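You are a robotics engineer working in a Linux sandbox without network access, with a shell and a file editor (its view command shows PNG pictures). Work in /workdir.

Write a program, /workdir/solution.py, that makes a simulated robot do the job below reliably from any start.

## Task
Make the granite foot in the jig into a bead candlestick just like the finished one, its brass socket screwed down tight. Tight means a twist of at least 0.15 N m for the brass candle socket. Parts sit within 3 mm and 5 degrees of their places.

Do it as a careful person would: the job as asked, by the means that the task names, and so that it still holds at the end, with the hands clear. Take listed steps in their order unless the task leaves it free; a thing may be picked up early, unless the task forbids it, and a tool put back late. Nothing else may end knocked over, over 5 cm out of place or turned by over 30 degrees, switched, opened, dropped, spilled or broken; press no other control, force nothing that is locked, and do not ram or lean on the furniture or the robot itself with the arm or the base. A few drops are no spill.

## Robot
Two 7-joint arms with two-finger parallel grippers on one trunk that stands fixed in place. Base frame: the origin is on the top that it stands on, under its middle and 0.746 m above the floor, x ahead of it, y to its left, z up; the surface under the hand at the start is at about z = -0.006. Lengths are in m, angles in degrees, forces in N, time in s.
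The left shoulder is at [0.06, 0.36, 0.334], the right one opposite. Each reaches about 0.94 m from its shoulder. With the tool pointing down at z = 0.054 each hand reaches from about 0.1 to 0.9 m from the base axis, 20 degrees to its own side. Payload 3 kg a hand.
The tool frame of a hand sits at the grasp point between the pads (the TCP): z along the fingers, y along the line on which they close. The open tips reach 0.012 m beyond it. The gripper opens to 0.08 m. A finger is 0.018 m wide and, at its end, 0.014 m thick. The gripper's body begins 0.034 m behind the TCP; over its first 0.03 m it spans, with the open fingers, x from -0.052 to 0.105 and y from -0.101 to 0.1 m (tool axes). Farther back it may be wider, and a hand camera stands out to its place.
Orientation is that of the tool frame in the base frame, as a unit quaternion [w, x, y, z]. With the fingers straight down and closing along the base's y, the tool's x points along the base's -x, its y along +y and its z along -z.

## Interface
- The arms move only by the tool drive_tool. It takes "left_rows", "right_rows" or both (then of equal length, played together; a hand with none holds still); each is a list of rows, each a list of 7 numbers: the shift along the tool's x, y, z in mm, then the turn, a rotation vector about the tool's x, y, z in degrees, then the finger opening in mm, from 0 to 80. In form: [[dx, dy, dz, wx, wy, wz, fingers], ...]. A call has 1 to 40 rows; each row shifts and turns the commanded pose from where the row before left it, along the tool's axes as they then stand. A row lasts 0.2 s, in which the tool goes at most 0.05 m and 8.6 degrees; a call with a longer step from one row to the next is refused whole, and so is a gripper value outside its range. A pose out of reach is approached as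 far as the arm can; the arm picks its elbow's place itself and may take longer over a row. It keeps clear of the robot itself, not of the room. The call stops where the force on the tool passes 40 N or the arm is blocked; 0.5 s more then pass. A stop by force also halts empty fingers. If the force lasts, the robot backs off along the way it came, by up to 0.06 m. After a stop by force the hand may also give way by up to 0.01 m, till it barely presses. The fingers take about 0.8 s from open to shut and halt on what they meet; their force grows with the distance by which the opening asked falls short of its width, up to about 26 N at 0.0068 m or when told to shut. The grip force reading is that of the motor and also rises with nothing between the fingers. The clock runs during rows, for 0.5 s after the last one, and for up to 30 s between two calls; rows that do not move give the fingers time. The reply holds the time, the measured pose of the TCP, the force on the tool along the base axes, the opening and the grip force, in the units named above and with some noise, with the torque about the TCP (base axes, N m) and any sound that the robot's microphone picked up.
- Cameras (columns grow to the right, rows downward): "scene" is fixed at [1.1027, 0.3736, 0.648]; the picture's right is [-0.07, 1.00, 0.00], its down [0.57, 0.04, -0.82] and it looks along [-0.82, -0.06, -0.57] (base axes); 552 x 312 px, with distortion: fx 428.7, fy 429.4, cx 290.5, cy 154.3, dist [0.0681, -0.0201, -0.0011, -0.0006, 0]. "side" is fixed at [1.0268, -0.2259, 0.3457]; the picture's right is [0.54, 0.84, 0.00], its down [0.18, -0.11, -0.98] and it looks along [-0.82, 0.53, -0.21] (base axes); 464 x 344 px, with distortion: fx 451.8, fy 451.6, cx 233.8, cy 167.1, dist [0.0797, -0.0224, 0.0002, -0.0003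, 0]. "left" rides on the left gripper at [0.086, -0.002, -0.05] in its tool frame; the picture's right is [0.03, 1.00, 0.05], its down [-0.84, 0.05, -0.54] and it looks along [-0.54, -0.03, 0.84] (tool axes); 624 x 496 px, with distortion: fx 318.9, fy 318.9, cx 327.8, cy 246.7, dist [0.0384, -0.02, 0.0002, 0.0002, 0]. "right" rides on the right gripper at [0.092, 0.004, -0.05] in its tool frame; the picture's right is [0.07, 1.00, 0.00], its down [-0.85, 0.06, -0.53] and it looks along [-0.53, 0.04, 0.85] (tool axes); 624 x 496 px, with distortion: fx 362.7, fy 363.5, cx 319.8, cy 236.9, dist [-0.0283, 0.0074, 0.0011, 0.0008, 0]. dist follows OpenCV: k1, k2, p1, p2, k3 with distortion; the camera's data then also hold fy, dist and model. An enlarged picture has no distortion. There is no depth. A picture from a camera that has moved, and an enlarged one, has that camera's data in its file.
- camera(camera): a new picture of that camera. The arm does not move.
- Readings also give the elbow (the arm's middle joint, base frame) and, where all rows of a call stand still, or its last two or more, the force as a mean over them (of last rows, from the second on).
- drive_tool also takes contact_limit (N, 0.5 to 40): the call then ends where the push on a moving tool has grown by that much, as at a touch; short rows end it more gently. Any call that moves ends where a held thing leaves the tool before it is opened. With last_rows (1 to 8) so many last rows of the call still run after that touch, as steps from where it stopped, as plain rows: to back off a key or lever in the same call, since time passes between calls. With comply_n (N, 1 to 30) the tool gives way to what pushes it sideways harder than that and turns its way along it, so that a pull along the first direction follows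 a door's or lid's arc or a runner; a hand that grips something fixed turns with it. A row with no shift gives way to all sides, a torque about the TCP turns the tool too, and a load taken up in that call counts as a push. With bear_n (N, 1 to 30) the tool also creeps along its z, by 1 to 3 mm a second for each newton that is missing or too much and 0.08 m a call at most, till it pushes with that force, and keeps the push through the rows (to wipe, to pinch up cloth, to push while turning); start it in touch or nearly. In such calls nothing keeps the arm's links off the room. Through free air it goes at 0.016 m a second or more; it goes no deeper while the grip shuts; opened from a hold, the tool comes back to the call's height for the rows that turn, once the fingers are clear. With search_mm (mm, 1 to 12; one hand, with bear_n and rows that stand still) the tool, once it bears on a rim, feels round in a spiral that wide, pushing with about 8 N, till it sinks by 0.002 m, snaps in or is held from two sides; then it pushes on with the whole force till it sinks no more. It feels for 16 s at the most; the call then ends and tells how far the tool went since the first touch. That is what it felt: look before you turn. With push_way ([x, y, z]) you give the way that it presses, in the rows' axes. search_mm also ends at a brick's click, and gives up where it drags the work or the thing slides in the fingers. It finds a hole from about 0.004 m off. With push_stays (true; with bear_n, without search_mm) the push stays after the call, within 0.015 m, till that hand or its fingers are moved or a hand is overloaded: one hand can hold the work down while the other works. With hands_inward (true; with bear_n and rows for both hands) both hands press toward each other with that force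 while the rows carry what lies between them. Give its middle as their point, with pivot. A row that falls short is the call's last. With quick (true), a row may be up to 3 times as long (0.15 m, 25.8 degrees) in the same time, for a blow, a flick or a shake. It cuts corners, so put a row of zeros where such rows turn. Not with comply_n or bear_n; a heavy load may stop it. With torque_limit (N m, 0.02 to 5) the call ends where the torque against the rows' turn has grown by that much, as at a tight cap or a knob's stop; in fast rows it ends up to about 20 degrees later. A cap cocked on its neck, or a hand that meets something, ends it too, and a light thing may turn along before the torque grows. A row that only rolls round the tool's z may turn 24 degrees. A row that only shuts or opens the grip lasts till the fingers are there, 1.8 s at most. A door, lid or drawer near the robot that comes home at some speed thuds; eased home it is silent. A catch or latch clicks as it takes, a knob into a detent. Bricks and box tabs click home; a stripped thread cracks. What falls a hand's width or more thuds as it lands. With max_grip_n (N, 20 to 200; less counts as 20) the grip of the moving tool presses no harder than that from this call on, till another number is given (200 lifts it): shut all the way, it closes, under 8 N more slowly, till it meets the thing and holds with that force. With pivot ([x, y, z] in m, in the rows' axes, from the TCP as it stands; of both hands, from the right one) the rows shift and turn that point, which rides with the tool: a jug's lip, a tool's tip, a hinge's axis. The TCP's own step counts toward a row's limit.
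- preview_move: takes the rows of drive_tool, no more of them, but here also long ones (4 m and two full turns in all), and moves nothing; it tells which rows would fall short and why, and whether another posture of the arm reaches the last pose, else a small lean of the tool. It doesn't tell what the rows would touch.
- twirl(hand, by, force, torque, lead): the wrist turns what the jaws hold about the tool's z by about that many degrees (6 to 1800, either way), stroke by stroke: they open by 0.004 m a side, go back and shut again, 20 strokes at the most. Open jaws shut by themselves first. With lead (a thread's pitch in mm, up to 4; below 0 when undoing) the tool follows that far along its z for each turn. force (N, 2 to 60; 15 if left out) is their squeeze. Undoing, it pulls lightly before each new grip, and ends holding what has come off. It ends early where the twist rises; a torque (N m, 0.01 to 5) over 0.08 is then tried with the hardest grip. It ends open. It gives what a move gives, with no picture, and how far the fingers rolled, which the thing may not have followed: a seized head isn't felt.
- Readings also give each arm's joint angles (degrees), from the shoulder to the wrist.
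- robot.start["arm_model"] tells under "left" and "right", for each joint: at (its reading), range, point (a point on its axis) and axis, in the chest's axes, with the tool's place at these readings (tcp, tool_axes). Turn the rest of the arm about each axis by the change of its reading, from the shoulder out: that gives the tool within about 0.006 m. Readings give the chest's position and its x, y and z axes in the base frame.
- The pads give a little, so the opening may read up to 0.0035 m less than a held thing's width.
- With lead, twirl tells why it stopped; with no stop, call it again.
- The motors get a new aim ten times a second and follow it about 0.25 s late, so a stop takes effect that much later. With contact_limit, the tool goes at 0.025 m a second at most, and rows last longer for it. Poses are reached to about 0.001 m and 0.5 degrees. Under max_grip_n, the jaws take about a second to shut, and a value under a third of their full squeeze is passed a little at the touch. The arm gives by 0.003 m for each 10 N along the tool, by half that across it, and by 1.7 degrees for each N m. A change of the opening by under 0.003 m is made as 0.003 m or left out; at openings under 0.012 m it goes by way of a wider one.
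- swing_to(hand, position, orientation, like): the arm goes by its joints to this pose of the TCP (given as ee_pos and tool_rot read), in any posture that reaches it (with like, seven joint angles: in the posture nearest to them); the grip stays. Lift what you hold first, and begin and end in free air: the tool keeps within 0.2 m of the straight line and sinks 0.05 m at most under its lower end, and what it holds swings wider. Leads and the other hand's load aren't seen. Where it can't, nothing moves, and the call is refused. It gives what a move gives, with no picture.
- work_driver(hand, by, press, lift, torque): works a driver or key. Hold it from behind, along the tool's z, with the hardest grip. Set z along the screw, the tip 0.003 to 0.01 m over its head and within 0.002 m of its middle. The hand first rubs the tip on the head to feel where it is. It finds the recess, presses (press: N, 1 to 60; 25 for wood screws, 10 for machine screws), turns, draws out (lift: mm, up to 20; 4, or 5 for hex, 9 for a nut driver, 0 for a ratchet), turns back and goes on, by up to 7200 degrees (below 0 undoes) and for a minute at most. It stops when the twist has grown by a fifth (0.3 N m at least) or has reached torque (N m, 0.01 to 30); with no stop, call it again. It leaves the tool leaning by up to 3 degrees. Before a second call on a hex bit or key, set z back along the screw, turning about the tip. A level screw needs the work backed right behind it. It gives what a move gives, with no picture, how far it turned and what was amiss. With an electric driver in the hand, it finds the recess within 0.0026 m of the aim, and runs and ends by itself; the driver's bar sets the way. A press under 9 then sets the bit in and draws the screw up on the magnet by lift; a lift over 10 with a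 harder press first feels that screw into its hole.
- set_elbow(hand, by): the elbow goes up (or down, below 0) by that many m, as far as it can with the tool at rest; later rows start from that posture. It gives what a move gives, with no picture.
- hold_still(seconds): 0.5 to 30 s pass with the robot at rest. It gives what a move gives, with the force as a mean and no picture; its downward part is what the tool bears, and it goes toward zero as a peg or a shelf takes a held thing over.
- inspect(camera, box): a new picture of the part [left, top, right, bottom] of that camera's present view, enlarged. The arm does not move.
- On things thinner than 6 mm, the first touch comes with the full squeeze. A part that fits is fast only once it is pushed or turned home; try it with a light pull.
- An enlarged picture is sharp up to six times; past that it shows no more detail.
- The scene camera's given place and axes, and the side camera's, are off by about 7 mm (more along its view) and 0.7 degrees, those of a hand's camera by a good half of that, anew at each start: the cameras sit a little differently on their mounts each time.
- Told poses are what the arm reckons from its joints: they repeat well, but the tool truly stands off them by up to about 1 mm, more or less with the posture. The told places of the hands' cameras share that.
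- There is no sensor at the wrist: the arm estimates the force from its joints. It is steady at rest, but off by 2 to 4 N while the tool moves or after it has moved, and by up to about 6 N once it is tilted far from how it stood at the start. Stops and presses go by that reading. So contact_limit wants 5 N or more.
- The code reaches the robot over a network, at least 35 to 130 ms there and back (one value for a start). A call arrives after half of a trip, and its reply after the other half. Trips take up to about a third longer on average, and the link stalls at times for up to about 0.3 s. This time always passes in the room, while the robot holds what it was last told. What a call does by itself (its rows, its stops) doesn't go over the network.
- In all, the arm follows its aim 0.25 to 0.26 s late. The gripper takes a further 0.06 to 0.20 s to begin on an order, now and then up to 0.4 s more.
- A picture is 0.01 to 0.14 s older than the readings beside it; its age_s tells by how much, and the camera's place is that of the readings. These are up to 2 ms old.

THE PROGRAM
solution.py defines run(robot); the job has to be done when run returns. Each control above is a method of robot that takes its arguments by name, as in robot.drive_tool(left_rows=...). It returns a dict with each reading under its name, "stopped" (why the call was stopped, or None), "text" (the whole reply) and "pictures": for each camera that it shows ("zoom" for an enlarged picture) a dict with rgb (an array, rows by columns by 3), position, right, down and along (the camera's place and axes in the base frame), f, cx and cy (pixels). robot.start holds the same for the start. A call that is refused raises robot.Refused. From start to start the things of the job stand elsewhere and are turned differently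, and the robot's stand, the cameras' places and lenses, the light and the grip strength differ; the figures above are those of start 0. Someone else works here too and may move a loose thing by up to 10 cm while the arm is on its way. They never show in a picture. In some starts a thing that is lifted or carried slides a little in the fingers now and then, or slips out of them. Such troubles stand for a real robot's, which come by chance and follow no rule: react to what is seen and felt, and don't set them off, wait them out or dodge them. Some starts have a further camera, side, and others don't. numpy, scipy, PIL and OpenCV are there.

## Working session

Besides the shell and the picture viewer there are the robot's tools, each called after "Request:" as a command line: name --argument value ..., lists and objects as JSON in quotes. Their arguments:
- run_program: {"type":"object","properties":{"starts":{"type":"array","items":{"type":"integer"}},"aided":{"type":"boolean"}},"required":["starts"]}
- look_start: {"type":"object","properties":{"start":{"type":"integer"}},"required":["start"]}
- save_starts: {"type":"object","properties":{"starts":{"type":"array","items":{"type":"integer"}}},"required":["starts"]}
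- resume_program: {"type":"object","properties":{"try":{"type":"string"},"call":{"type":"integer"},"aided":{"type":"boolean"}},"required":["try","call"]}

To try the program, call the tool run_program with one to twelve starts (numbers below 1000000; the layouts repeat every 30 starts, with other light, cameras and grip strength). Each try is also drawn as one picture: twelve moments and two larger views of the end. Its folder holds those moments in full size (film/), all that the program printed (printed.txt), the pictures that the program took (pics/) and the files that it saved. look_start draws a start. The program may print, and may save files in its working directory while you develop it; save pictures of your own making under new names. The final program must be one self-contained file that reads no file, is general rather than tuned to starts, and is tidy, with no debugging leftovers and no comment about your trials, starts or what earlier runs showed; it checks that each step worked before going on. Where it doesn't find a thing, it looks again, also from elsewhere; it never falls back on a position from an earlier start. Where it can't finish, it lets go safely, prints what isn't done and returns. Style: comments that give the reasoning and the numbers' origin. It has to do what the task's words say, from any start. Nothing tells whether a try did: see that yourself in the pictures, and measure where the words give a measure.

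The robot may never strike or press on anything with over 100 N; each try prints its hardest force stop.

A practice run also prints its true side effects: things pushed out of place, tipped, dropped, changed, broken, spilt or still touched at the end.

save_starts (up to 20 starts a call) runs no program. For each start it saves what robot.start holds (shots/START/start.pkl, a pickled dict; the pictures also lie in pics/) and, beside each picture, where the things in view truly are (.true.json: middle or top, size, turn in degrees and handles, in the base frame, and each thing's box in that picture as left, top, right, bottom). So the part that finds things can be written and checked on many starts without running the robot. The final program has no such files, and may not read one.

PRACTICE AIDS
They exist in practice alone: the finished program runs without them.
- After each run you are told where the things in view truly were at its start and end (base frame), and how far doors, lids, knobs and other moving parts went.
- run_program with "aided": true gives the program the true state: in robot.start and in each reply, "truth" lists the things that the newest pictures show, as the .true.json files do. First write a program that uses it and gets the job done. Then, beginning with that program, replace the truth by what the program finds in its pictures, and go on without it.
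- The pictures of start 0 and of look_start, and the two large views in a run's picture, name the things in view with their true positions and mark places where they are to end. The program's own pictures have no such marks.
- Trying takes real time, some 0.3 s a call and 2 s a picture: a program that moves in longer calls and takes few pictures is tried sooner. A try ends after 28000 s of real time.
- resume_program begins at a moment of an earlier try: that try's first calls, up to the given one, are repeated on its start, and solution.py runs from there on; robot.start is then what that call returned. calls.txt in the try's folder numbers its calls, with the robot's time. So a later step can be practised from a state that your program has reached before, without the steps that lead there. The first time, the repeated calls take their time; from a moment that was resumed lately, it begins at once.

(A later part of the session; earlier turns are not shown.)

```bash
cd /workdir && cat src/60_job.py
```

```text
# ---------------------------------------------------------------------------
# The job
# ---------------------------------------------------------------------------

PAD_MIDDLE = np.array([0.001, 0, 0.0045])   # in the tool frame; a part held here stays in the camera's view
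GRIP_SHARE = {"blue": 0.7, "pan": 0.9, "socket": 0.7}   # height of the widest place, if not half way
TILT_RANGE = (-28, 52)  # beyond it, the camera or the hand's body would touch the table
GRIP_TILTS = (48, 40, 24, 12, 0, -12, -24)      # from about 35 on, the rod passes beside the hand's body
FINGER_ROOM = 0.012     # opening beyond a part's width
HOVER = 0.065           # over a grip: clear of all loose things, with the part in the camera's view
TOPPLES = 84            # leant this far, a bead or the socket falls on its side, and the pan (from 77 on) right over
SOCKET_SINKS = 4 * MM   # over the rod's tip, before its thread bites
STEPS = 24              # at most, for one part; with no setback it takes two or three
OFFERS = 5              # to the rod at most, in one grip
PITCH = 0.8             # mm, an M5 thread
TIGHT = (0.25, 0.18)    # N m, wanted and least: over the 0.15 asked by more than the reading's error
CLUTCH_N = (23, 32)     # usual and hardest; the pads slip on the socket at about 0.013 N m for each N of grip


def width_of(held):
    return held.height if abs(held.axis[1]) > 0.7 else 2 * held.radius


def on_rim(body):
    """A pan that lies upside down slopes all over. Only flat tips, right on the table, can get hold of its rim."""
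    return body.name == "pan" and body.axis[2] < 0


def depth_below(rotation, balls):
    """How far balls given in the tool frame reach below the TCP."""
    return (balls[:, 3] - balls[:, :3] @ rotation[2]).max()


def tool_with(held):
    """Balls round the hand as it lets go of this part."""
    return hand_balls(width_of(held) + FINGER_ROOM)


def rotation_for(axis, goal, yaw):
    """The tool rotation with this yaw that turns an axis in its frame to goal."""
    tilt = np.degrees(np.arctan2(axis[0], -axis[2]) + np.arctan2(goal @ heading(yaw), goal[2]))
    rotation = tool_rotation(yaw, tilt)
    return Rotation.align_vectors(goal, rotation @ axis)[0].as_matrix() @ rotation


class Builder:
    def __init__(self, robot):
        self.rig = Rig(robot)
        self.bench = Bench(self.rig)
        self.held = None        # the part in the hand, in its tool frame
        self.gripped_with = None    # the tool's rotation when it was picked up
        self.stops = 0          # how often it has stopped on the rod's tip
        self.way_up = {}        # -1 for a bead that the sample has upside down

    @property
    def hand(self):
        return self.bench.hand

    def note_setback(self, setback):
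        """The next try is to come from elsewhere, if that is not much worse."""
        print(f"Setback: {setback}.")
        self.rig.unlucky = np.vstack([self.rig.unlucky, self.rig.last_goal])

    def persist(self, step, *arguments):
        """Try a step up to five times."""
        for _ in range(4):
            try:
                return step(*arguments)
            except Setback as setback:
                self.note_setback(setback)
        return step(*arguments)

    def release(self):
        self.held = None
        self.rig.fingers(self.hand, self.rig.width(self.hand) + FINGER_ROOM)

    # Picking up

    def grip_option(self, body, rooms, yaw, tilt, slant, higher):
        """The way down to a part with this turn of the hand, or None if the pads would not hold it.
        A way that slants gets under the mast's bracket, and a higher grip over the jig's plate."""
        rotation = tool_rotation(yaw, tilt)
        across = abs(body.axis @ rotation[:, 1])
        by_ends = across > 0.98
        widest = body.at(0.5 if by_ends else GRIP_SHARE.get(body.name, 0.5))
        position = widest - rotation @ PAD_MIDDLE
        tips = np.abs(rotation[2]) @ [0.009, 0, 0.012]
        level = self.bench.level_at(body.middle)
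        position[2] = max(position[2], level + tips + 1.5 * MM) + higher
        deep = position[2] - tips < max(widest[2] - 2.5 * MM, level + 2 * MM)
        if deep and (across < 0.2 or by_ends) and not (tilt and on_rim(body)):
            return Option(rooms[int(by_ends)], line(position + HOVER * (UP + slant * heading(yaw)), position, rotation),
                          1.5 * abs(slant) + 500 * higher + 5 * min(across, 1 - across))

    def tipping_options(self, body, room):
        """Ways to grip a part that stands on its head, to lean it over just above the table, and to get clear."""
        room = replace(room, table=room.table - 0.03)   # the wrist has to come lower than in a swing
        for yaw, (tilt, way) in itertools.product(range(0, 360, 15), [(0, 1), *zip(TILT_RANGE, (1, -1))]):
            if option := self.grip_option(body, [room], yaw, tilt, 0, 0):
                position, rotation = option.poses[-1]
                held, poses = body.within(position, rotation), []
                for angle in np.linspace(0, TOPPLES, 9):
                    rotation = tool_rotation(yaw, tilt + way * angle)
                    depths = depth_below(rotation, room.tool), -held.moved(0, rotation).lowest
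                    poses.append((at_height(position, self.bench.level_at(position) + max(depths) + 3 * MM), rotation))
                poses.append((poses[-1][0] + HOVER * UP, rotation))
                yield replace(option, then=poses, cost=100 * (max(depths) - depths[1]))

    def grip_options(self, body, clutter, slack=0.0):
        """Ways to grip a lying or standing part. Each is priced with the way onto the rod that it allows;
        one that allows none only serves to fetch the part to a better place."""
        lie = np.degrees(np.arctan2(body.axis[1], body.axis[0]))
        for hand in HANDS:
            tools = [np.vstack([hand_balls(width + FINGER_ROOM) - [0, 0, 0, slack], [*PAD_MIDDLE, 0.01]])
                     for width in (2 * body.radius, body.height)]
            rooms = [self.bench.room(hand, tool, body.name, clutter) for tool in tools]
            if self.upside_down(body):
                yield from self.tipping_options(body, rooms[0])
            # In a crowd only a narrow range of grips is clear, so more are tried round the roomiest ones.
            grips = grid_points(lie + np.arange(0, 360, 15), GRIP_TILTS, (0, -0.8, 0.8), (0, 4 * MM))
            tried = []
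            for spread in (1, 0.7, 0.5, 0.3):
                for grip in grips:
                    if option := self.grip_option(body, rooms, *grip):
                        tried.append((option.room.hand_gap(option.poses), grip, option))
                tried.sort(key=lambda entry: -entry[0])
                grips = np.array([grip for _, grip, _ in tried[:30] * 5]).reshape(-1, 4)
                grips = np.clip(grips + spread * self.rig.rng.normal(0, [8, 8, 0.4, 2 * MM], grips.shape),
                                [-np.inf, TILT_RANGE[0], -1.2, 0], [np.inf, TILT_RANGE[1], 1.2, 8 * MM])
                grips[:, 1] = np.round(grips[:, 1] / 4) * 4
            onward = {}
            for gap, (_, tilt, _, _), option in tried:
                if gap < 0:
                    break
                held = self.as_gripped(body, *option.poses[-1])
                key = round(np.degrees(np.arctan2(*held.axis[::2])) / 4), held.axis[1]
                if key not in onward:
                    ways = [] if held.axis[1] else self.rod_options(hand, held, 30)
                    onward[key] = next(self.rig.workable(ways, afresh=True), None)
                direct = onward[key] is not None
                cost = option.cost + (onward[key].cost if direct else 12) + 2 * max(1.5 * slack - gap, 0) / MM
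                yield replace(option, cost=cost, detail=not direct)

    @staticmethod
    def as_gripped(body, position, rotation):
        """A part in the tool frame once the pads have centred and squared it.
        A bead that is the same both ways has its top at whichever end is handier."""
        held = body.within(position, rotation)
        axis = unit(held.axis * ([0, 1, 0] if abs(held.axis[1]) > 0.7 else [1, 0, 1]))
        flip = held.name in SAME_BOTH_WAYS and axis @ [0.2, 0, -1] < 0
        return replace(held, middle=held.middle * [1, 0, 1], axis=-axis if flip else axis)

    def pick(self, name):
        """Take a part from the table, or else tip it over. Returns whether it first has to go to a better place."""
        rig, bench = self.rig, self.bench
        body = bench.find(name)
        for _ in range(3):
            try:
                option = bench.go(self.grip_options(body, bench.clutter), f"grip the {name} part")
            except Setback:
                # What looked like clutter may be mere shade, the part may lie far out, and the hand
                # is some mm slimmer than the balls round it. It goes down slowly, so a touch will tell.
                bench.patches.append((body.middle, 0.2))
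                option = bench.go(self.grip_options(body, NO_BALLS, 4 * MM), f"grip the {name} part")
            width = width_of(self.as_gripped(body, *option.poses[-1]))
            rig.fingers(self.hand, width + FINGER_ROOM)
            planned, (body, found) = body, bench.confirm(self.hand, body)
            if found < SEEN:
                raise Setback(f"the {name} part is no longer where it was seen")
            bench.note(body)
            if apart(body.middle, planned.middle) < 5 * MM and abs(body.axis @ planned.axis) > 0.99:
                break
        else:
            raise Setback(f"the {name} part does not keep still")
        off = at_height(body.middle - planned.middle, 0)
        (hover, _), (position, rotation) = option.poses[0], option.poses[-1]
        rig.move(self.hand, hover + off, rotation)
        if rig.feel(self.hand, position + off, rotation) > 3 * MM:
            raise Setback(f"the hand touched something on its way down to the {name} part")
        if on_rim(body):    # the arm's give over 1.5 mm keeps the tips on the table with 5 N
            rig.feel(self.hand, position + off - 6 * MM * UP, rotation, speed=0.005)
            rig.move(self.hand, rig.pose(self.hand)[0] - 1.5 * MM * UP, rotation, speed=0.005)
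        rig.fingers(self.hand, 0)
        shut = rig.width(self.hand)
        if abs(shut + 1.5 * MM - width) > 3.5 * MM:     # the pads give a little
            rig.fingers(self.hand, width + FINGER_ROOM)
            raise Setback(f"the fingers shut to {shut / MM:.0f} mm, which is not the {name} part's width")
        self.held, self.gripped_with, self.stops = self.as_gripped(body, *rig.pose(self.hand)), rotation, 0
        if option.then:
            bench.way_out = [option.then[-1][0]]
            rig.move(self.hand, *option.then[-2], via=option.then[:-2])
            self.release()
        bench.leave()
        return option.detail

    def look_at_held(self):
        """Parts may slide and tip between the pads, so the camera is asked how the part sits now."""
        pose = self.rig.pose(self.hand)
        body = self.held.moved(*pose)
        view = self.rig.close_up(self.hand, body.middle, max(body.radius, body.height / 2) + 0.016)
        seen, found = locate_held(view, body, body.at(GRIP_SHARE.get(body.name, 0.5)), pose[1][:, 1])
        if found < SEEN:
            raise Setback(f"the {body.name} part is not seen clearly in the hand")
        self.held = seen.within(*pose)

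    # Putting down

    def free_spots(self):
        """The best free places to pick a part up from again, each with the share of plain grips that are easy there.
        Only places between things that have been seen on the table are surely on it."""
        bench = self.bench
        blocks = bench.blocks(self.held.name) + TRUNK_BLOCKS + BASE_PLATES
        things = np.array([block.middle for block in blocks] + bench.ever_taken)
        spots = at_height(bench.middle, bench.table) + shifts_within(0.03, 0.36)
        spots = np.vstack([spots[Delaunay(things[:, :2]).find_simplex(spots[:, :2]) >= 0], bench.ever_taken])
        balls = np.column_stack([spots, np.zeros(len(spots))])
        gaps = np.min([block.gap(balls) - 0.4 * min(block.top, 0.2) for block in blocks]
                      + [apart(spots, ball) - 0.03 for ball in bench.wide_clutter], 0)
        rooms = [bench.room(hand, tool_with(self.held), self.held.name) for hand in HANDS]
        grips, rated = grid_points(range(0, 360, 30), (0, 40)), []
        for gap, spot in well_apart(zip(gaps, spots), 0.06)[:16]:
            if gap >= min(gaps.max(), 0.04):
                options = [Option(room, line(spot + 0.08 * UP, spot + 0.02 * UP, tool_rotation(*grip)), detail=index)
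                           for room in rooms for index, grip in enumerate(grips)]
                easy = itertools.takewhile(lambda option: option.cost < 3, self.rig.workable(options, afresh=True))
                rated.append((len({option.detail for option in easy}) / len(grips), spot))
        return well_apart(rated, 0.06)[:5]

    def put_down(self):
        """Set the part on a free place, the same way up as it was picked up."""
        rig, bench = self.rig, self.bench
        with contextlib.suppress(Setback):      # failing that, the table is found by touch
            self.look_at_held()
        held, lay, yaws = self.held, bench.loose[self.held.name], range(0, 360, 30)
        room = bench.room(self.hand, tool_with(held), held.name, bench.wide_clutter)
        if abs(lay.axis[2]) > 0.95:
            rotations = [rotation_for(held.axis, lay.axis, yaw) for yaw in yaws]
        else:
            rotations = [turn(UP, yaw) @ self.gripped_with for yaw in yaws]
        options = []
        for (ease, spot), rotation in itertools.product(self.free_spots(), rotations):
            turned = held.moved(0, rotation)
            position = spot - at_height(turned.middle, turned.lowest)
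            # If the part has slid, the hand may be first at the table; then it lets go just over it.
            short = max(depth_below(rotation, room.tool) + turned.lowest, 0)
            if short < 0.02:
                poses = line(position + (short + HOVER) * UP, position + short * UP, rotation)
                options.append(Option(room, poses, 10 * (1 - ease) + 200 * short))
        position, rotation = bench.go(options, f"put the {held.name} part down").poses[-1]
        if rig.feel(self.hand, position - MM * UP, rotation) > 0.012:
            raise Setback(f"something is in the way where the {held.name} part was to be put down")
        bench.loose[held.name] = held.moved(*rig.pose(self.hand))
        self.release()
        bench.leave()

    # Threading

    def seated(self, name):
        """A part as it will sit on the rod; the socket as it sits before it is screwed down."""
        bench = self.bench
        body = Body(name, SHAPES[name], None, self.way_up.get(name, 1) * UP, bench.scale)
        bottom = bench.post.at(0)[2] + COLLAR.height * bench.scale + sum(below.height for below in bench.stack)
        if name == "socket":
            bottom = bench.post.at(1)[2] - SOCKET_SINKS
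        body.middle = at_height(bench.post.middle, bottom + body.height / 2)
        return body

    def onto_tip(self, held, yaw):
        """The tool pose that stands the held part upright with its bore's mouth on the rod's tip."""
        axis = self.way_up.get(held.name, 1) * held.axis
        rotation = rotation_for(axis, UP, yaw)
        return self.bench.post.at(1) - rotation @ (held.middle - axis * held.height / 2), rotation

    def way_down(self, held, pose):
        """How far the part can be lowered from the tip: to its seat, or till the rod nears the hand."""
        tip = self.bench.post.at(1)
        balls = carried(pose_frames([pose]), tool_with(held))[0]
        over = balls[apart(balls, tip) < balls[:, 3] + THREAD.radius + 2.5 * MM]
        seat = self.seated(held.name)
        return min([tip[2] - seat.middle[2] + seat.height / 2, *(over[:, 2] - over[:, 3] - tip[2] - 4 * MM)])

    def rod_options(self, hand, held, yaw_step=15):
        """Ways onto the rod: two poses from which the camera sees its tip past the part, then over it and down."""
        bench = self.bench
        room = bench.room(hand, tool_with(held), held.name)
        room.blocks = [block for block in room.blocks if block.radius != THREAD.radius]     # way_down minds the rod
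        tip, seat, options = bench.post.at(1), self.seated(held.name), []
        for yaw in range(0, 360, yaw_step):
            position, rotation = self.onto_tip(held, yaw)
            depth = self.way_down(held, (position, rotation))
            tilt = np.degrees(np.arctan2(rotation[2, 0], -rotation[2, 2]))
            # Lines of sight 8 to 34 degrees off the fingers' direction are in the picture and pass the part.
            # Within 60 degrees of the vertical they also pass the pan's rim.
            sight = np.clip(tilt, 8, 34)
            if abs(tilt - sight) <= 60:
                ahead = self.rig.mounted[hand].eye + turn([0, 1, 0], -sight) @ [0, 0, 0.15]
                looks = [tip - rotation @ (ahead + [0, side * 0.025, 0]) for side in (-1, 1)]
                over = position + 0.02 * UP
                poses = [(place, rotation) for place in (*looks, at_height(looks[1], max(looks[1][2], over[2])))]
                fall = tip[2] - depth - (seat.middle[2] - seat.height / 2)
                options.append(Option(room, poses + line(over, position - depth * UP, rotation),
                                      70 * fall + abs(tilt - 25) / 60, yaw))
        return options

    def put_on_rod(self):
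        rig, bench, hand, name = self.rig, self.bench, self.hand, self.held.name
        option = bench.go(self.rod_options(hand, self.held), f"put the {name} part on the rod")
        # The foot has play in its jig and the arm's error changes with its posture,
        # so the tip is sighted anew by the hand that is about to use it.
        thread = Body("thread", TIP, bench.post.at(1 - TIP.height / POST.height / 2), UP, bench.scale)
        views = [rig.close_up(hand, thread.middle, 0.012)]
        rig.move(hand, *option.poses[1])
        views.append(rig.close_up(hand, thread.middle, 0.012))
        shifts = shifts_within(0.4 * MM, 4 * MM, 1.6 * MM)
        thread, found = locate(views, [thread], 0.4 * MM, shifts, 8, shift=(3, 3, 1), grow=0.02)
        if found < SEEN:
            raise Setback("the rod's tip is not seen clearly")
        off = thread.at(1) - bench.post.at(1)

        self.look_at_held()
        position, rotation = self.onto_tip(self.held, option.detail)
        if angle_between(rotation[:, 2], option.poses[0][1][:, 2]) > 8:
            raise Setback(f"the {name} part has tipped in the fingers")
        depth = self.way_down(self.held, (position, rotation))
        # One picture tells a part's distance less well than its direction. So after
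        # a stop on the bore's rim, the next aims lie a little nearer and a little further.
        position += off + (0, -1.5, 1.5)[self.stops % 3] * MM * heading(option.detail)
        rig.move(hand, *option.poses[2])
        rig.move(hand, position + 0.015 * UP, rotation)
        bench.way_out.insert(0, at_height(position, thread.middle[2] + 0.07))   # over a socket on the rod
        rig.move(hand, position + 0.004 * UP, rotation, speed=0.02)
        if name == "socket":    # it sinks too little to tell a miss by, and would topple unless it is right home
            rig.feel_for_hole(hand)
        else:
            rig.feel(hand, position - (depth + MM) * UP, rotation)
        sunk = position[2] - rig.pose(hand)[0][2]
        # A stop that comes again and again is more likely an error in the part's height than a miss.
        if sunk < min(depth - (2.7 + 0.7 * self.stops) * MM, 6 * MM):
            self.stops += 1
            raise Setback(f"the {name} part stopped {sunk / MM:.1f} mm past the rod's tip")
        self.release()
        bench.leave()
        rig.move(hand, at_height(option.poses[1][0], rig.pose(hand)[0][2]), rotation)

    def on_seat(self, name, hand=None):
        """The part as this hand sees it on its seat, or as it is seen from two sides; else None.
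        A bead more or less under it would make 20 mm."""
        seat = self.seated(name)
        hands = [hand] if hand else self.bench.from_two_sides(seat.middle, 0.24)
        views = [self.rig.close_up(hand, seat.middle, seat.radius + 0.018) for hand in hands]
        body, found = locate(views, [seat], MM, shifts_within(MM, 2 * MM, 5 * MM), lean=2, grow=0.01)
        # From one side the bead below can pass for this one in all but colour; from two, the outline is enough.
        right = found > SEEN and colour_match(views, body) > RIGHT_COLOUR or found > SURE and len(views) > 1
        return body if right and np.linalg.norm(body.middle - seat.middle) < 7 * MM else None

    def add(self, name):
        """Get one part onto the rod, going on from wherever a setback leaves it."""
        bench = self.bench
        offers = 0      # how often it has been taken to the rod since it last lay on the table
        searches = 0    # how often the whole table has been searched for it in vain
        for _ in itertools.takewhile(lambda _: searches < 2, range(STEPS)):
            try:
                bench.leave()
                if self.held is None:
                    if (offers or searches) and self.on_seat(name):
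                        break
                    offers = OFFERS if self.pick(name) else 0
                elif offers == OFFERS:      # this grip will not do
                    self.put_down()
                    offers = 0
                else:
                    offers += 1
                    self.put_on_rod()
                    if self.on_seat(name, self.hand):
                        break
            except Slipped:
                print(f"The {name} part slipped out of the fingers.")
                self.held = None
                self.rig.fingers(self.hand, 0.04)
            except Setback as setback:
                self.note_setback(setback)
                searches += isinstance(setback, Missing)
        else:
            raise GivenUp(f"the {name} part could not be put on")
        bench.loose.pop(name, None)
        bench.stack.append(self.seated(name))
        self.rig.unlucky = self.rig.unlucky[:0]

    def upside_down(self, body):
        return body.name not in SAME_BOTH_WAYS and self.way_up.get(body.name, 1) * body.axis[2] < -0.95

    # Screwing down

    def screw_options(self, grip, opening):
        """Ways to swing the hand round the rod's axis, in strokes as long as the room allows.
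        Close to a shoulder the hand cannot stand upright, so there it has to lean."""
        for hand in HANDS:
            room = self.bench.room(hand, hand_balls(opening))
            for yaw, tilt, stroke in itertools.product(range(0, 360, 15), range(-60, 61, 15), (150, 105, 75, 45)):
                poses = line(grip + 0.05 * UP, grip, tool_rotation(yaw, tilt))
                poses += [(grip, tool_rotation(yaw - turned, tilt)) for turned in range(15, stroke + 1, 15)]
                yield Option(room, poses, 300 / stroke + abs(tilt) / 20, stroke)

    def roll_socket(self, grip, rotation, stroke, overdue):
        """One stroke of an upright hand. Its wrist alone turns, and stops at the twist asked for."""
        torque = float(np.interp(overdue, (0, 1), TIGHT))
        stopped = self.rig.call("twirl", hand=self.hand, by=stroke, torque=torque, lead=PITCH)
        self.rig.roll_to(self.hand, grip, rotation)
        return "torque asked" in (stopped or "")

    def swing_socket(self, grip, rotation, stroke, overdue):
        """One stroke of a leaning hand. The whole arm moves, and its friction swamps the torque reading.
        So the pads serve as a slipping clutch, and the twist is what the reading loses when they open."""
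        rig, hand = self.rig, self.hand
        opening = rig.opening[hand]
        rig.fingers(hand, 0, float(np.interp(overdue, (0, 1), CLUTCH_N)))
        try:
            rig.move(hand, grip, turn(UP, -stroke) @ rotation)
            twist = rig.twist(hand)
        finally:
            rig.fingers(hand, opening)
        twist -= rig.twist(hand)
        rig.move(hand, grip, rotation)
        return twist > min(TIGHT)

    def screw_down(self):
        rig, bench = self.rig, self.bench
        pan, socket = bench.stack[-2:]
        lowest = pan.at(0)[2] + PAN_FLOOR * bench.scale
        opening, grip = 2 * socket.radius + FINGER_ROOM, socket.at(1) - 8 * MM * UP
        option = bench.go(self.screw_options(grip, opening), "screw the socket down")
        hand, stroke, rotation = self.hand, option.detail, option.poses[0][1]
        rig.fingers(hand, opening, NO_LIMIT)
        views = [rig.close_up(hand, socket.middle, 0.03)]
        seen, found = locate(views, [socket], MM, shifts_within(MM, 4 * MM), shift=(3, 3, 0.5), lean=3, grow=0.005)
        if found < SEEN:
            raise Setback("the socket is not seen on the rod")
        grip = at_height(seen.at(0.1), grip[2])     # a socket that leans is set upright by the grip
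        rig.move(hand, grip + 0.03 * UP, rotation)
        if rig.feel(hand, grip, rotation) > 3 * MM:
            raise Setback("the fingers touched the socket on their way down")
        turn_socket = self.roll_socket if rotation[2, 2] < -0.999 else self.swing_socket
        turns, tight = 0, []
        while sum(tight[-3:]) < 2:      # one reading may mislead, so the twist has to be felt twice
            # The 4 to 6 mm of free thread take under 8 turns. Beyond that the pads must be slipping.
            overdue = (turns - 8) / 3
            if overdue > 1.5:
                raise Setback("the socket turns without getting tight")
            sunk = min(stroke / 360 * PITCH * MM, socket.at(0)[2] - lowest)
            socket.middle, grip, turns = socket.middle - sunk * UP, grip - sunk * UP, turns + stroke / 360
            tight.append(turn_socket(grip, rotation, stroke, overdue))
        bench.leave()

    def fix_socket(self):
        """Till its thread bites, the socket sits loose on the rod; after a setback it may have to be put on anew."""
        stack = self.bench.stack
        if stack[-1].name != "socket":
            self.add("socket")
        seen = self.on_seat("socket")
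        if not seen:
            stack.pop()
            raise Setback("the socket is no longer seen on the rod")
        stack[-1].middle[2] = seen.middle[2]
        self.screw_down()

    def check_whole(self, beads):
        """Read the new candlestick the way the sample was read, and see that the socket is down on the pan."""
        bench = self.bench
        pan, socket = bench.stack[-2:]
        crown = Body("crown", CROWN, pan.at(0) + CROWN.height * bench.scale / 2 * UP, UP, bench.scale)
        if [bead.name for bead in bench.read_candlestick(crown, bench.plate().top)] != [bead.name for bead in beads]:
            raise Setback("the beads do not look like the sample's")
        socket = replace(socket, middle=crown.at(1) - socket.height / 2 * UP)
        views = [self.rig.close_up(hand, crown.middle, 0.04) for hand in bench.from_two_sides(crown.middle, 0.24)]
        seen, found = locate(views, [socket], MM, shifts_within(MM, 2 * MM, 6 * MM), lean=3, grow=0.02)
        if found < SEEN or np.linalg.norm(seen.middle - socket.middle) > 3 * MM or angle_between(seen.axis, UP) > 5:
            raise Setback("the socket is not seen down on the pan")

    def finish(self):
        """Let go safely and take both hands clear."""
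        with contextlib.suppress(Setback, Slipped):
            self.bench.leave()
            if self.held:
                self.persist(self.put_down)
        for step in (self.bench.leave, *(partial(self.bench.rest, hand) for hand in HANDS)):
            with contextlib.suppress(Setback, Slipped):
                self.persist(step)


def run(robot):
    builder = Builder(robot)
    bench, persist = builder.bench, builder.persist
    undone = ["beads", "pan", "socket and its tightening", "final check"]
    try:
        bench.find_candlesticks(persist(bench.check_cameras))
        persist(bench.measure_foot)
        beads = persist(bench.read_candlestick, bench.sample, bench.table)
        builder.way_up = {bead.name: bead.axis[2] for bead in beads}
        undone[:1] = [bead.name for bead in beads]
        for name in undone[:-2]:
            builder.add(name)
            undone.pop(0)
        persist(builder.fix_socket)
        undone.pop(0)
        persist(builder.check_whole, beads)
        print("The candlestick is built and its socket is tight.")
    except Exception as trouble:    # whatever it is, the hands still have to get clear
        print(f"Stopped because {trouble}. Not done: {', '.join(undone)}.")
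    builder.finish()
```

```bash
cd /workdir && cat dev/hard.py; cat dev/tr.py; cat build.sh; ls; ls dev; ls runs 2>/dev/null | tail -15
```

```text
from fake import *
def from_run(run,stack):
    L=getlog(run)['log']; T=L[-1]['truth']
    B,_=builder(1); b=B.bench
    l=[l for l in open(f"/workdir/runs/{run}/trace.txt") if 'foot scale' in l][0].split()
    sc=b.scale=float(l[3]); b.table=float(l[5]); b.jig_yaw=float(l[7])
    b.post=Body('post',POST,at_height(T['foot']['centre'],b.table+(SLAB_HEIGHT+PLATE_HEIGHT+POST.height/2)*sc),UP,sc)
    S=T['sample']; b.sample=Body('sample',CROWN,at_height(S['centre'],S['foot_top_z'][1]-0.02),UP,1)
    b.middle,b.patches=b.post.middle,[(b.post.middle,WORK_RADIUS)]
    b.loose={}
    for f in getlog(run)['fits']:
        if f[1] in T and f[1] in SHAPES and f[1] not in stack and f[-1]>0.4 and apart(f[3],T[f[1]]['centre'])<0.005: b.loose[f[1]]=Body(f[1],SHAPES[f[1]],f[3],f[4],sc)
    for n in stack: b.stack.append(B.seated(n))
    b.ever_taken=[at_height(x.middle,b.table) for x in b.loose.values()]
    return B
ALL='teal cream red yellow blue pan socket'.split()
def show(B,n,k=14,slack=0):
    seen=[]
    for o in B.rig.workable(B.grip_options(B.bench.loose[n],NO_BALLS,slack),afresh=True):
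        if any(joint_distance(o.joints,j)<ALIKE for j in seen): continue
        seen.append(o.joints); room=B.bench.room(o.hand); t0=time.time()
        try: w=len(find_way(room,RESTING,o.joints,[],B.rig.rng))
        except Setback: w='NO'
        print(o.hand,'%.1f'%o.cost,'tilt',tilt(o),'fetch' if o.detail else '',o.joints.round().astype(int),'above',o.above,'gap %.0f'%(room.gap(o.joints[None])[0]*1e3),'way',w,'%.0fs'%(time.time()-t0),flush=True)
        if len(seen)==k: break
if __name__=='__main__':
    show(from_run(sys.argv[1],ALL[:ALL.index(sys.argv[2])]),sys.argv[2])
import sys,glob,re
f=sorted(glob.glob(f'/workdir/runs/{sys.argv[1]}/trace.txt'))[-1]
out=[]
for l in open(f).read().splitlines():
    m=re.match(r'(\S+ fit \S+ \[.*?\]) found (\S+) (\S+)',l)
    if m:
        key=m[1]+m[3]
        if out and out[-1][0]==key:
            if float(m[2])>out[-1][1]: out[-1]=(key,float(m[2]),l)
            continue
        out.append((key,float(m[2]),l))
    else: out.append((None,0,l))
for _,_,l in out: print(re.sub(r'\s+',' ',l.replace('fit locate<','').replace('drive_tool ','').replace('-0.]','0]').replace('-0. ','0 ')).replace('[ ','[').replace(' ]',']')[:190])
#!/bin/bash
cd /workdir
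if [ -z "$1" ]; then cat src/*.py > solution.py; else cat src/*.py dev/debug.py dev/$1.py > solution.py; fi
python -c "import solution" && (python -m pyflakes solution.py 2>/dev/null | head -20; wc -l solution.py)
build.sh
dev
pics
runs
shots
solution.py
src
start0
view
cal.py
collect1.py
collect2.py
common.py
cream.pkl
cream.py
debug.py
ds.py
ds2.py
ds3.py
ds4.py
e.py
ed.py
exp_pan.py
extra.json
fake.py
full.py
hard.py
hds.pkl
hds.py
hds2.py
hds2_0.pkl
hds2_1.pkl
hds3.py
hds4.py
held.py
kin0.py
lib0.py
masttest.py
moved.py
o1.txt
o2.txt
pad2.py
padfit.py
pads.pkl
prof.py
rb.py
res.py
resume.cfg
resume.py
rrt.py
screwtest.py
searchtest.py
show.py
showlog.py
sock.py
sw.py
sw2.py
swingtest.py
t.py
t2.py
tr.py
truths.pkl
tw.py
why.py
why2.py
041_start91
042_start91
043_start88
044_start100
044_start104
044_start105
044_start106
044_start108
044_start93
044_start94
044_start95
044_start96
044_start97
044_start98
044_start99
```

```bash
cd /workdir && cat src/20_vision.py src/30_shapes.py
```

```text
# ---------------------------------------------------------------------------
# Pictures and edge fitting
# ---------------------------------------------------------------------------

class View:
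    """One picture with its camera. The rows of axes are right, down and along."""

    def __init__(self, picture, mount_error=(0,) * 6):
        self.rgb = np.ascontiguousarray(picture["rgb"], np.uint8)
        self.told_eye = np.array(picture["position"], float)
        self.told_axes = Rotation.from_matrix([picture["right"], picture["down"], picture["along"]]).as_matrix()
        self.correct(np.array(mount_error, float))
        self.focal = np.array([picture["f"], picture.get("fy") or picture["f"]], float)
        self.middle = np.array([picture["cx"], picture["cy"]], float)
        dist = picture.get("dist")
        self.dist = np.zeros(5) if dist is None else np.array(dist, float)
        self.size = np.array(self.rgb.shape[1::-1])
        self.covered = np.zeros(self.rgb.shape[:2], np.uint8)
        self._edges = {}

    def correct(self, mount_error):
        """mount_error is a shift and a rotation vector, both in the camera's told axes."""
        self.eye = self.told_eye + mount_error[:3] @ self.told_axes
        self.axes = Rotation.from_rotvec(mount_error[3:]).as_matrix().T @ self.told_axes

    def _distort(self, xy):
        k1, k2, p1, p2, k3 = self.dist
        x, y = xy[..., 0], xy[..., 1]
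        r2 = np.minimum(x * x + y * y, 2.0)     # the polynomial folds back far outside the picture
        gain = 1 + r2 * (k1 + r2 * (k2 + r2 * k3))
        return np.stack([x * gain + 2 * p1 * x * y + p2 * (r2 + 2 * x * x),
                         y * gain + p1 * (r2 + 2 * y * y) + 2 * p2 * x * y], -1)

    def project(self, points):
        local = (np.asarray(points, float) - self.eye) @ self.axes.T
        xy = local[..., :2] / np.maximum(local[..., 2:], 1e-4)
        return (self._distort(xy) if self.dist.any() else xy) * self.focal + self.middle

    def rays(self, pixels):
        seen = (np.asarray(pixels, float) - self.middle) / self.focal
        xy = seen.copy()
        for _ in range(6):
            xy += seen - self._distort(xy)
        return unit(np.concatenate([xy, np.ones_like(xy[..., :1])], -1) @ self.axes)

    def on_level(self, pixels, z):
        """Where the rays through these pixels meet the horizontal plane at height z."""
        rays = self.rays(pixels)
        return self.eye + rays * ((z - self.eye[2]) / np.minimum(rays[..., 2:], -1e-3))

    def holds(self, pixels, border=2):
        return np.all((pixels >= border) & (pixels <= self.size - 1 - border), -1)

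    def cover(self, corners):
        """Mark what a convex thing in front of the camera hides."""
        hull = cv2.convexHull(np.clip(self.project(corners), -9000, 9000).astype(np.int32))
        cv2.fillConvexPoly(self.covered, hull, 1)

    def shows(self, points):
        pixels = self.project(points)
        return self.holds(pixels) & (sample(self.covered, pixels) == 0)

    def pixels_per_metre(self, point):
        return self.focal[0] / max((np.asarray(point) - self.eye) @ self.axes[2], 1e-3)

    def colours(self, points):
        return sample(self.rgb, self.project(points)).astype(float)

    def edges(self, blur):
        """Per pixel: cosine and sine of twice the edge normal's angle, and the edge's strength.
        Doubling the angle drops the edge's sign, which depends on light and background."""
        if blur not in self._edges:
            # The square root evens out contrast between shade and sunlight.
            image = cv2.GaussianBlur(np.sqrt(self.rgb.astype(np.float32) + 12), (0, 0), blur)
            gx = cv2.Scharr(image, -1, 1, 0) * (blur / 32)
            gy = cv2.Scharr(image, -1, 0, 1) * (blur / 32)
            c, s = (gx * gx - gy * gy).sum(2), 2 * (gx * gy).sum(2)
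            power = np.hypot(c, s) + 1e-9
            self._edges[blur] = np.dstack([c / power, s / power, np.sqrt(power)])
        return self._edges[blur]


FAINT_EDGE = 0.12       # strength of a step of about four grey levels, a little over the grain


def sample(image, pixels):
    """Bilinear samples of an image at pixel places of any shape."""
    flat = np.asarray(pixels, np.float32).reshape(-1, 2)
    padded = np.resize(flat, (len(flat) // 1024 + 1, 1024, 2))     # remap wants a modest 2-D map
    values = cv2.remap(image, padded, None, cv2.INTER_LINEAR)
    return values.reshape(-1, *image.shape[2:])[:len(flat)].reshape(*pixels.shape[:-1], *image.shape[2:])


def outline_in(view, points, tangents):
    """Pixels and picture normals of model edges."""
    pixels = view.project(points)
    along = unit(view.project(points + 1e-4 * tangents) - pixels)
    return pixels, along[..., ::-1] * [1, -1]


def alignment(view, pixels, normals, blur):
    """How well the picture's edges run along the model's (-1 to 1), and their strength."""
    found = sample(view.edges(blur), pixels)
    nx, ny = normals[..., 0], normals[..., 1]
    return found[..., 0] * (nx * nx - ny * ny) + found[..., 1] * 2 * nx * ny, found[..., 2]


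def agreement(view, points, normals, shifts, blur):
    """Support for each point of an outline at each shift: near 1 on the real thing,
    about 0 on clutter or a bare top. The shifts are taken in batches to keep the arrays small."""
    batches = []
    for batch in np.array_split(shifts, len(shifts) // 500 + 1):
        aligned, strength = alignment(view, view.project(points + batch[:, None]), np.float32(normals), blur)
        batches.append(aligned * (aligned * strength) ** 2 / (strength ** 2 + FAINT_EDGE ** 2))
    return np.vstack(batches)


def by_sector(pixels, values):
    """Means of values along an outline, for each sixth of the way round it."""
    if len(pixels) < 12:
        return []
    sectors = np.arctan2(*(pixels - pixels.mean(0)).T) // (np.pi / 3)
    return [values[..., sectors == sector].mean(-1) for sector in np.unique(sectors) if (sectors == sector).sum() > 2]


def all_round(sectors, floor):
    """Their geometric mean: one strong edge, or a match in one picture of two, then counts for little."""
    return np.exp(np.log(np.maximum(sectors, 0) + floor).mean(0)) - floor


def nearest_edges(view, pixels, normals, reach):
    """Offset along each normal to the like-running edges within about reach pixels,
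    and a weight (0 to 1) that says how surely there is one."""
    blur = 1.0 if reach < 3 else 1.6
    step = max(0.5, reach / 8)
    offsets = np.arange(-2.5 * reach - step, 2.5 * reach + 1.5 * step, step)
    places = pixels[:, None] + offsets[:, None] * normals[:, None]
    aligned, strength = alignment(view, places, normals[:, None], blur)
    before, here, after = strength[:, :-2], strength[:, 1:-1], strength[:, 2:]
    peak = (here > before) & (here >= after) & view.holds(places[:, 1:-1])
    at = offsets[1:-1] + step * np.clip(0.5 * (after - before) / (2 * here - before - after + 1e-9), -0.5, 0.5)
    weight = (peak * np.maximum(aligned[:, 1:-1], 0) ** 4 * here ** 2 / (here ** 2 + FAINT_EDGE ** 2)
              * np.exp(-0.5 * (at / reach) ** 2))
    share = weight ** 2
    return (share * at).sum(1) / (share.sum(1) + 1e-12), weight.max(1)


def fit_edges(views, model, place, spread, reaches):
    """Pull a model's edges onto those of the pictures (Gauss-Newton with a narrowing search).

    model(x, view) gives the visible edge points and tangents in the model's own frame and
    place(x, points, view) puts them into the room. The parameters x start at zero, with spread as
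    their prior standard deviation. reaches are the search widths in metres, one per round.
    Returns x and the share of the outline that was found."""
    spread = np.asarray(spread, float)
    x, found = np.zeros(len(spread)), 0.0
    for reach in reaches:
        normal_matrix, pull, sectors = np.eye(len(x)), -x / spread, []
        for view in views:
            own, tangents = model(x, view)
            if len(own) == 0:
                continue
            points = place(x, own, view)
            pixels, normals = outline_in(view, points, place(x, own + tangents, view) - points)
            width = max(0.9, reach * view.pixels_per_metre(points.mean(0)))
            offset, weight = nearest_edges(view, pixels, normals, width)
            slopes = np.column_stack([
                ((view.project(place(x + nudge, own, view)) - pixels) * normals).sum(1) / 0.01
                for nudge in np.diag(spread * 0.01)])
            trust = weight / (0.7 * width) ** 2
            normal_matrix += slopes.T @ (slopes * trust[:, None])
            pull += slopes.T @ (offset * trust)
            sectors += by_sector(pixels, weight)
        if not sectors:
            return x, 0.0
        x, found = x + spread * np.linalg.solve(normal_matrix, pull), all_round(sectors, 0.02)
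    return x, found


def narrowing(first, last):
    """Search widths that shrink by about a third per round, with a repeat at the end."""
    rounds = max(2, int(np.log(first / last) / np.log(1.45)) + 2)
    return [*np.geomspace(first, last, rounds), last]


def common_features(first, second):
    """Pixels in two pictures from above that show the same small marks."""
    sift = cv2.SIFT_create(600, contrastThreshold=0.02)
    keys, descriptions = zip(*(sift.detectAndCompute(view.rgb, None) for view in (first, second)))
    if not all(keys):
        return np.zeros((2, 0, 2))
    matches = cv2.BFMatcher(crossCheck=True).match(*descriptions)
    pixels = np.array([[keys[0][m.queryIdx].pt for m in matches], [keys[1][m.trainIdx].pt for m in matches]])
    return pixels[:, np.linalg.norm(first.on_level(pixels[0], 0) - second.on_level(pixels[1], 0), axis=1) < 0.04]


# ---------------------------------------------------------------------------
# The parts, as bodies of revolution
# ---------------------------------------------------------------------------

class Shape:
    """A turned part. Its profile is a list of (radius, height) in mm that runs from the bore
    outward along the underside, up the outside and back in along the top."""

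    CELL = 0.1 * MM

    def __init__(self, profile):
        self.profile = np.array(profile, float) * MM
        self.radius, self.height = self.profile.max(0)
        self.runs = np.diff(self.profile, axis=0)
        self.normals = unit(self.runs[:, ::-1] * [1, -1])
        cells = np.round(self.profile / self.CELL).astype(np.int32) + [0, 2]
        filled = cv2.fillPoly(np.zeros(cells.max(0)[::-1] + 3, np.uint8), [cells], 1)
        self.solid = cv2.erode(filled, np.ones((5, 5), np.uint8))   # so that a grazing ray counts as free

    def stretched(self, factor):
        return Shape(self.profile / MM * [1, factor])

    def visible(self, points, eye):
        steps = np.linspace(0.07, 1, 40)[:, None] ** 2 * 2.5 * max(self.radius, 0.01)
        path = points[:, None] + steps * unit(eye - points)[:, None]
        cells = np.stack([path[..., 2] / self.CELL + 2.5, np.hypot(path[..., 0], path[..., 1]) / self.CELL + 0.5], -1)
        rows, columns = np.clip(cells.astype(int), 0, np.array(self.solid.shape) - 1).T
        return ~self.solid[rows, columns].any(0)

    def edges(self, eye):
        """Points and tangents of the outline and the sharp rims as seen from eye (own frame)."""
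        points, tangents, spacing = [], [], min(1.2 * MM, self.radius / 7)
        for (r, z), before, after in zip(self.profile[1:-1], self.normals, self.normals[1:]):
            angles = np.linspace(0, 2 * np.pi, int(2 * np.pi * r / spacing) + 8, endpoint=False)
            out = np.column_stack([np.cos(angles), np.sin(angles), 0 * angles])
            to_eye = np.column_stack([out @ eye - r, np.full(len(out), eye[2] - z)])
            faces = to_eye @ before > 0, to_eye @ after > 0
            shown = faces[0] | faces[1] if before @ after < 0.82 else faces[0] ^ faces[1]
            points.append(out[shown] * r + z * UP)
            tangents.append(out[shown][:, [1, 0, 2]] * [-1, 1, 0])
        for (r, z), run, normal in zip(self.profile, self.runs, self.normals):
            grazing = (normal[0] * r - normal[1] * (eye[2] - z)) / (normal[0] * np.hypot(*eye[:2]) + 1e-12)
            count = round(np.linalg.norm(run) / spacing)
            for side in (-1, 1) if abs(grazing) < 1 and count else ():
                angle = np.arctan2(eye[1], eye[0]) + side * np.arccos(grazing)
                plane = np.array([[np.cos(angle), np.sin(angle), 0], UP])
                points.append(([r, z] + (np.arange(count)[:, None] + 0.5) / count * run) @ plane)
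                tangents.append(np.tile(unit(run) @ plane, (count, 1)))
        points, tangents = np.concatenate(points), np.concatenate(tangents)
        seen = np.flatnonzero(self.visible(points, eye))
        # Rims seen edge-on pile up on one line, which must not count several times.
        cells = np.floor(unit(points[seen] - eye) @ frame_about(eye)[:, :2] * np.linalg.norm(eye) / (0.8 * spacing))
        seen = seen[np.sort(np.unique(cells @ [1, 1e4], return_index=True)[1])]
        return points[seen], tangents[seen]

    def surface(self, eye, spacing=2.5 * MM):
        """Points spread over the part of the surface that faces eye."""
        points = []
        for start, run, normal in zip(self.profile, self.runs, self.normals):
            count = round(np.linalg.norm(run) / spacing)
            for r, z in start + (np.arange(count)[:, None] + 0.5) / max(count, 1) * run:
                angles = np.arange(0, 2 * np.pi, spacing / r)
                out = np.column_stack([np.cos(angles), np.sin(angles), 0 * angles])
                ring = out * r + z * UP
                points.append(ring[((out * normal[0] + UP * normal[1]) * unit(eye - ring)).sum(1) > 0.45])
        points = np.concatenate(points)
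        return points[self.visible(points, eye)]


def bored(outside):
    """A bead's profile from its outside; every bead has the same countersunk bore."""
    height = outside[-1][1]
    return [(2.9, height / 2), (2.9, 0.9), (3.8, 0), *outside, (3.8, height), (2.9, height - 0.9), (2.9, height / 2)]


def mirrored(lower_half):
    return bored(lower_half + [(r, 2 * lower_half[-1][1] - z) for r, z in lower_half[-2::-1]])


# Outlines traced from close pictures. A set of parts may be some percent larger or smaller.
BARREL = mirrored([(10.5, 0), (13, 2.1), (14.6, 7.2), (15, 13)])
BALL = mirrored([(8.8, 0), (11, 1.1), (12.7, 2.7), (14.3, 5.6), (15.7, 10.3), (16, 14.5)])
SHAPES = {name: Shape(profile) for name, profile in {
    "teal": BARREL,
    "purple": BARREL,
    "red": BALL,
    "green": BALL,
    "yellow": mirrored([(6.4, 0), (13.4, 8), (13.9, 11)]),
    "blue": bored([(6.9, 0), (11.4, 6.2), (13.1, 10.5), (14.4, 17), (14.3, 20.5), (12.8, 22)]),
    "pan": [(2.9, 2), (2.9, 1), (3.8, 0), (10, 0), (19, 2), (26.4, 6.1), (27.8, 11), (26.7, 11), (24.7, 7.6), (19, 4.2),
            (10, 3), (2.9, 3), (2.9, 2)],
    "socket": [(0, 9), (2.4, 9), (2.6, 0.9), (3.6, 0), (8, 0), (8, 1.8), (6, 5), (6.4, 9), (11, 12.8),
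               (14, 19), (14.1, 33.9), (14.5, 34.9), (14.5, 37), (11, 37), (11, 18), (0, 18)],
    "cream": mirrored([(7.7, 0), (9.3, 0.5), (11, 2.3), (12.1, 5.7), (12.4, 10)]),
}.items()}
BEADS = [name for name in SHAPES if name not in ("pan", "socket")]
RIB_DEPTH = {"cream": 0.5 * MM}     # its outline wavers by this much round the profile
SAME_BOTH_WAYS = [name for name in BEADS if name != "blue"]

# The foot is a granite slab with a brass collar and a rod. In the jig it stands on a plate, between cleats.
SLAB_HALF, SLAB_HEIGHT = 36 * MM, 20.5 * MM
PLATE_HALF, PLATE_HEIGHT = 70 * MM, 9 * MM
CLEAT_REACH = 52 * MM
PAN_LEVEL = 146 * MM        # over the slab's underside, where the rod's thread begins
COLLAR = Shape([(0, 0), (15, 0), (15, 1.2), (10, 3.4), (10, 6.3), (0, 6.3)])
POST = Shape([*COLLAR.profile[:-1] / MM, (2.5, 6.3), (2.5, 134.9), (1.5, 136.8), (0, 136.8)])
THREAD = Shape([(0, 0), (2.45, 0), (2.45, 10.1), (1.5, 12), (0, 12)])
TIP = Shape([(2.45, 0), (2.45, 5.6), (1.5, 7.5), (0, 7.5)])     # what shows over the pan
PAN_FLOOR = 3 * MM          # its thickness under the socket
CROWN = Shape(np.vstack([SHAPES["pan"].profile[2:11], SHAPES["socket"].profile[4:] + [0, PAN_FLOOR]]) / MM)


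@dataclass
class Body:
    """A shape somewhere: middle is half way up its axis, and axis points from its bottom to its top."""
    name: str
    shape: Shape
    middle: np.ndarray
    axis: np.ndarray
    scale: float

    @property
    def radius(self):
        return self.shape.radius * self.scale

    @property
    def height(self):
        return self.shape.height * self.scale

    @property
    def lowest(self):
        """Height of the lowest point."""
        return self.at(0)[2] + self.scale * (self.shape.profile @ [-np.hypot(*self.axis[:2]), self.axis[2]]).min()

    def at(self, share):
        """The point on the axis at this share of the height."""
        return self.middle + (share - 0.5) * self.height * self.axis

    def placed(self, own):
        return self.at(0) + self.scale * own @ frame_about(self.axis).T

    def own(self, point):
        return (point - self.at(0)) @ frame_about(self.axis) / self.scale

    def surface(self, view):
        points = self.placed(self.shape.surface(self.own(view.eye)))
        return points[view.shows(points)]

    def moved(self, position, rotation):
        """The body, given in a frame with this pose, as it stands outside that frame."""
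        return replace(self, middle=position + rotation @ self.middle, axis=rotation @ self.axis)

    def within(self, position, rotation):
        return self.moved(-position @ rotation, rotation.T)

    def outline(self, view):
        points, tangents = self.shape.edges(self.own(view.eye))
        return self.placed(points), tangents @ frame_about(self.axis).T


def fit_body(views, body, reach, shift=(5, 5, 5), lean=0.0, grow=0.0):
    """Fit a body to pictures. shift (mm), lean (degrees) and grow are the doubts about its place,
    axis and scale. Returns the fitted body and the share of its outline that was found."""
    frame = frame_about(body.axis)

    def pose(x):
        rotation = frame @ Rotation.from_rotvec([*x[3:5], 0]).as_matrix()
        return body.middle + x[:3], rotation, body.scale + x[5]

    def model(x, view):
        middle, rotation, scale = pose(x)
        points, tangents = body.shape.edges((view.eye - middle) @ rotation / scale + centre)
        shown = view.shows(place(x, points, view))
        return points[shown], tangents[shown]

    def place(x, own, view):
        middle, rotation, scale = pose(x)
        slip = x[6:].reshape(-1, 2)[views.index(view)] @ view.axes[:2]
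        return middle + scale * (own - centre) @ rotation.T + slip

    centre = body.shape.height / 2 * UP
    # The arm's errors differ between views, by about a thousandth of their distance.
    slips = [np.linalg.norm(views[0].eye - views[-1].eye) / 1000] * (2 * len(views))
    spread = np.r_[np.multiply(shift, MM), np.radians([lean, lean]), grow, slips] + 1e-8
    x, found = fit_edges(views, model, place, spread, narrowing(reach, RIB_DEPTH.get(body.name, 0.1 * MM)))
    middle, rotation, scale = pose(x)
    return replace(body, middle=middle, axis=rotation[:, 2], scale=scale), found


def support(views, outline, shifts, step):
    """Agreement (0 to 1) of an outline with the pictures at each of many shifts, step apart."""
    sectors, in_sight = [], 0.0
    for view in views:
        points, tangents = outline(view)
        shown = view.shows(points)
        if shown.any():
            some = np.flatnonzero(shown)[::shown.sum() // 150 + 1]
            pixels, normals = outline_in(view, points[some], tangents[some])
            blur = 2.0 ** np.round(np.log2(np.clip(0.3 * step * view.pixels_per_metre(points.mean(0)), 1, 8)))
            sectors += by_sector(pixels, agreement(view, points[some], normals, shifts, blur))
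            in_sight += shown.mean()
    # A mostly hidden outline proves little.
    return all_round(sectors, 0.1) * min(in_sight / 0.6, 1) if sectors else np.zeros(len(shifts))


SEEN, SURE = 0.22, 0.38     # shares of an outline found: chance gives about 0.1, a clear view 0.5 and more


def shifts_within(step, sideways, upward=0.0):
    return grid_points(*[np.arange(-round(r / step), round(r / step) + 1) * step for r in (sideways, sideways, upward)])


def matches(views, guesses, step, shifts):
    """Slide each guessed body about. Yields the agreement and the body for each distinct match, best first."""
    scores = np.array([support(views, body.outline, shifts, step) for body in guesses])
    while scores.max() > -1:
        guess, shift = np.unravel_index(scores.argmax(), scores.shape)
        yield scores.max(), replace(guesses[guess], middle=guesses[guess].middle + shifts[shift])
        scores[guess, np.linalg.norm(shifts - shifts[shift], axis=1) < 2.5 * step] = -1


def locate(views, guesses, step, shifts, tries=4, **doubts):
    """Fit the few best matches: only the true one has much of its outline found to within a pixel."""
    fits = [fit_body(views, body, step, **doubts)
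            for _, body in itertools.islice(matches(views, guesses, step, shifts), tries)]
    return max(fits, key=lambda fit: fit[1])
```

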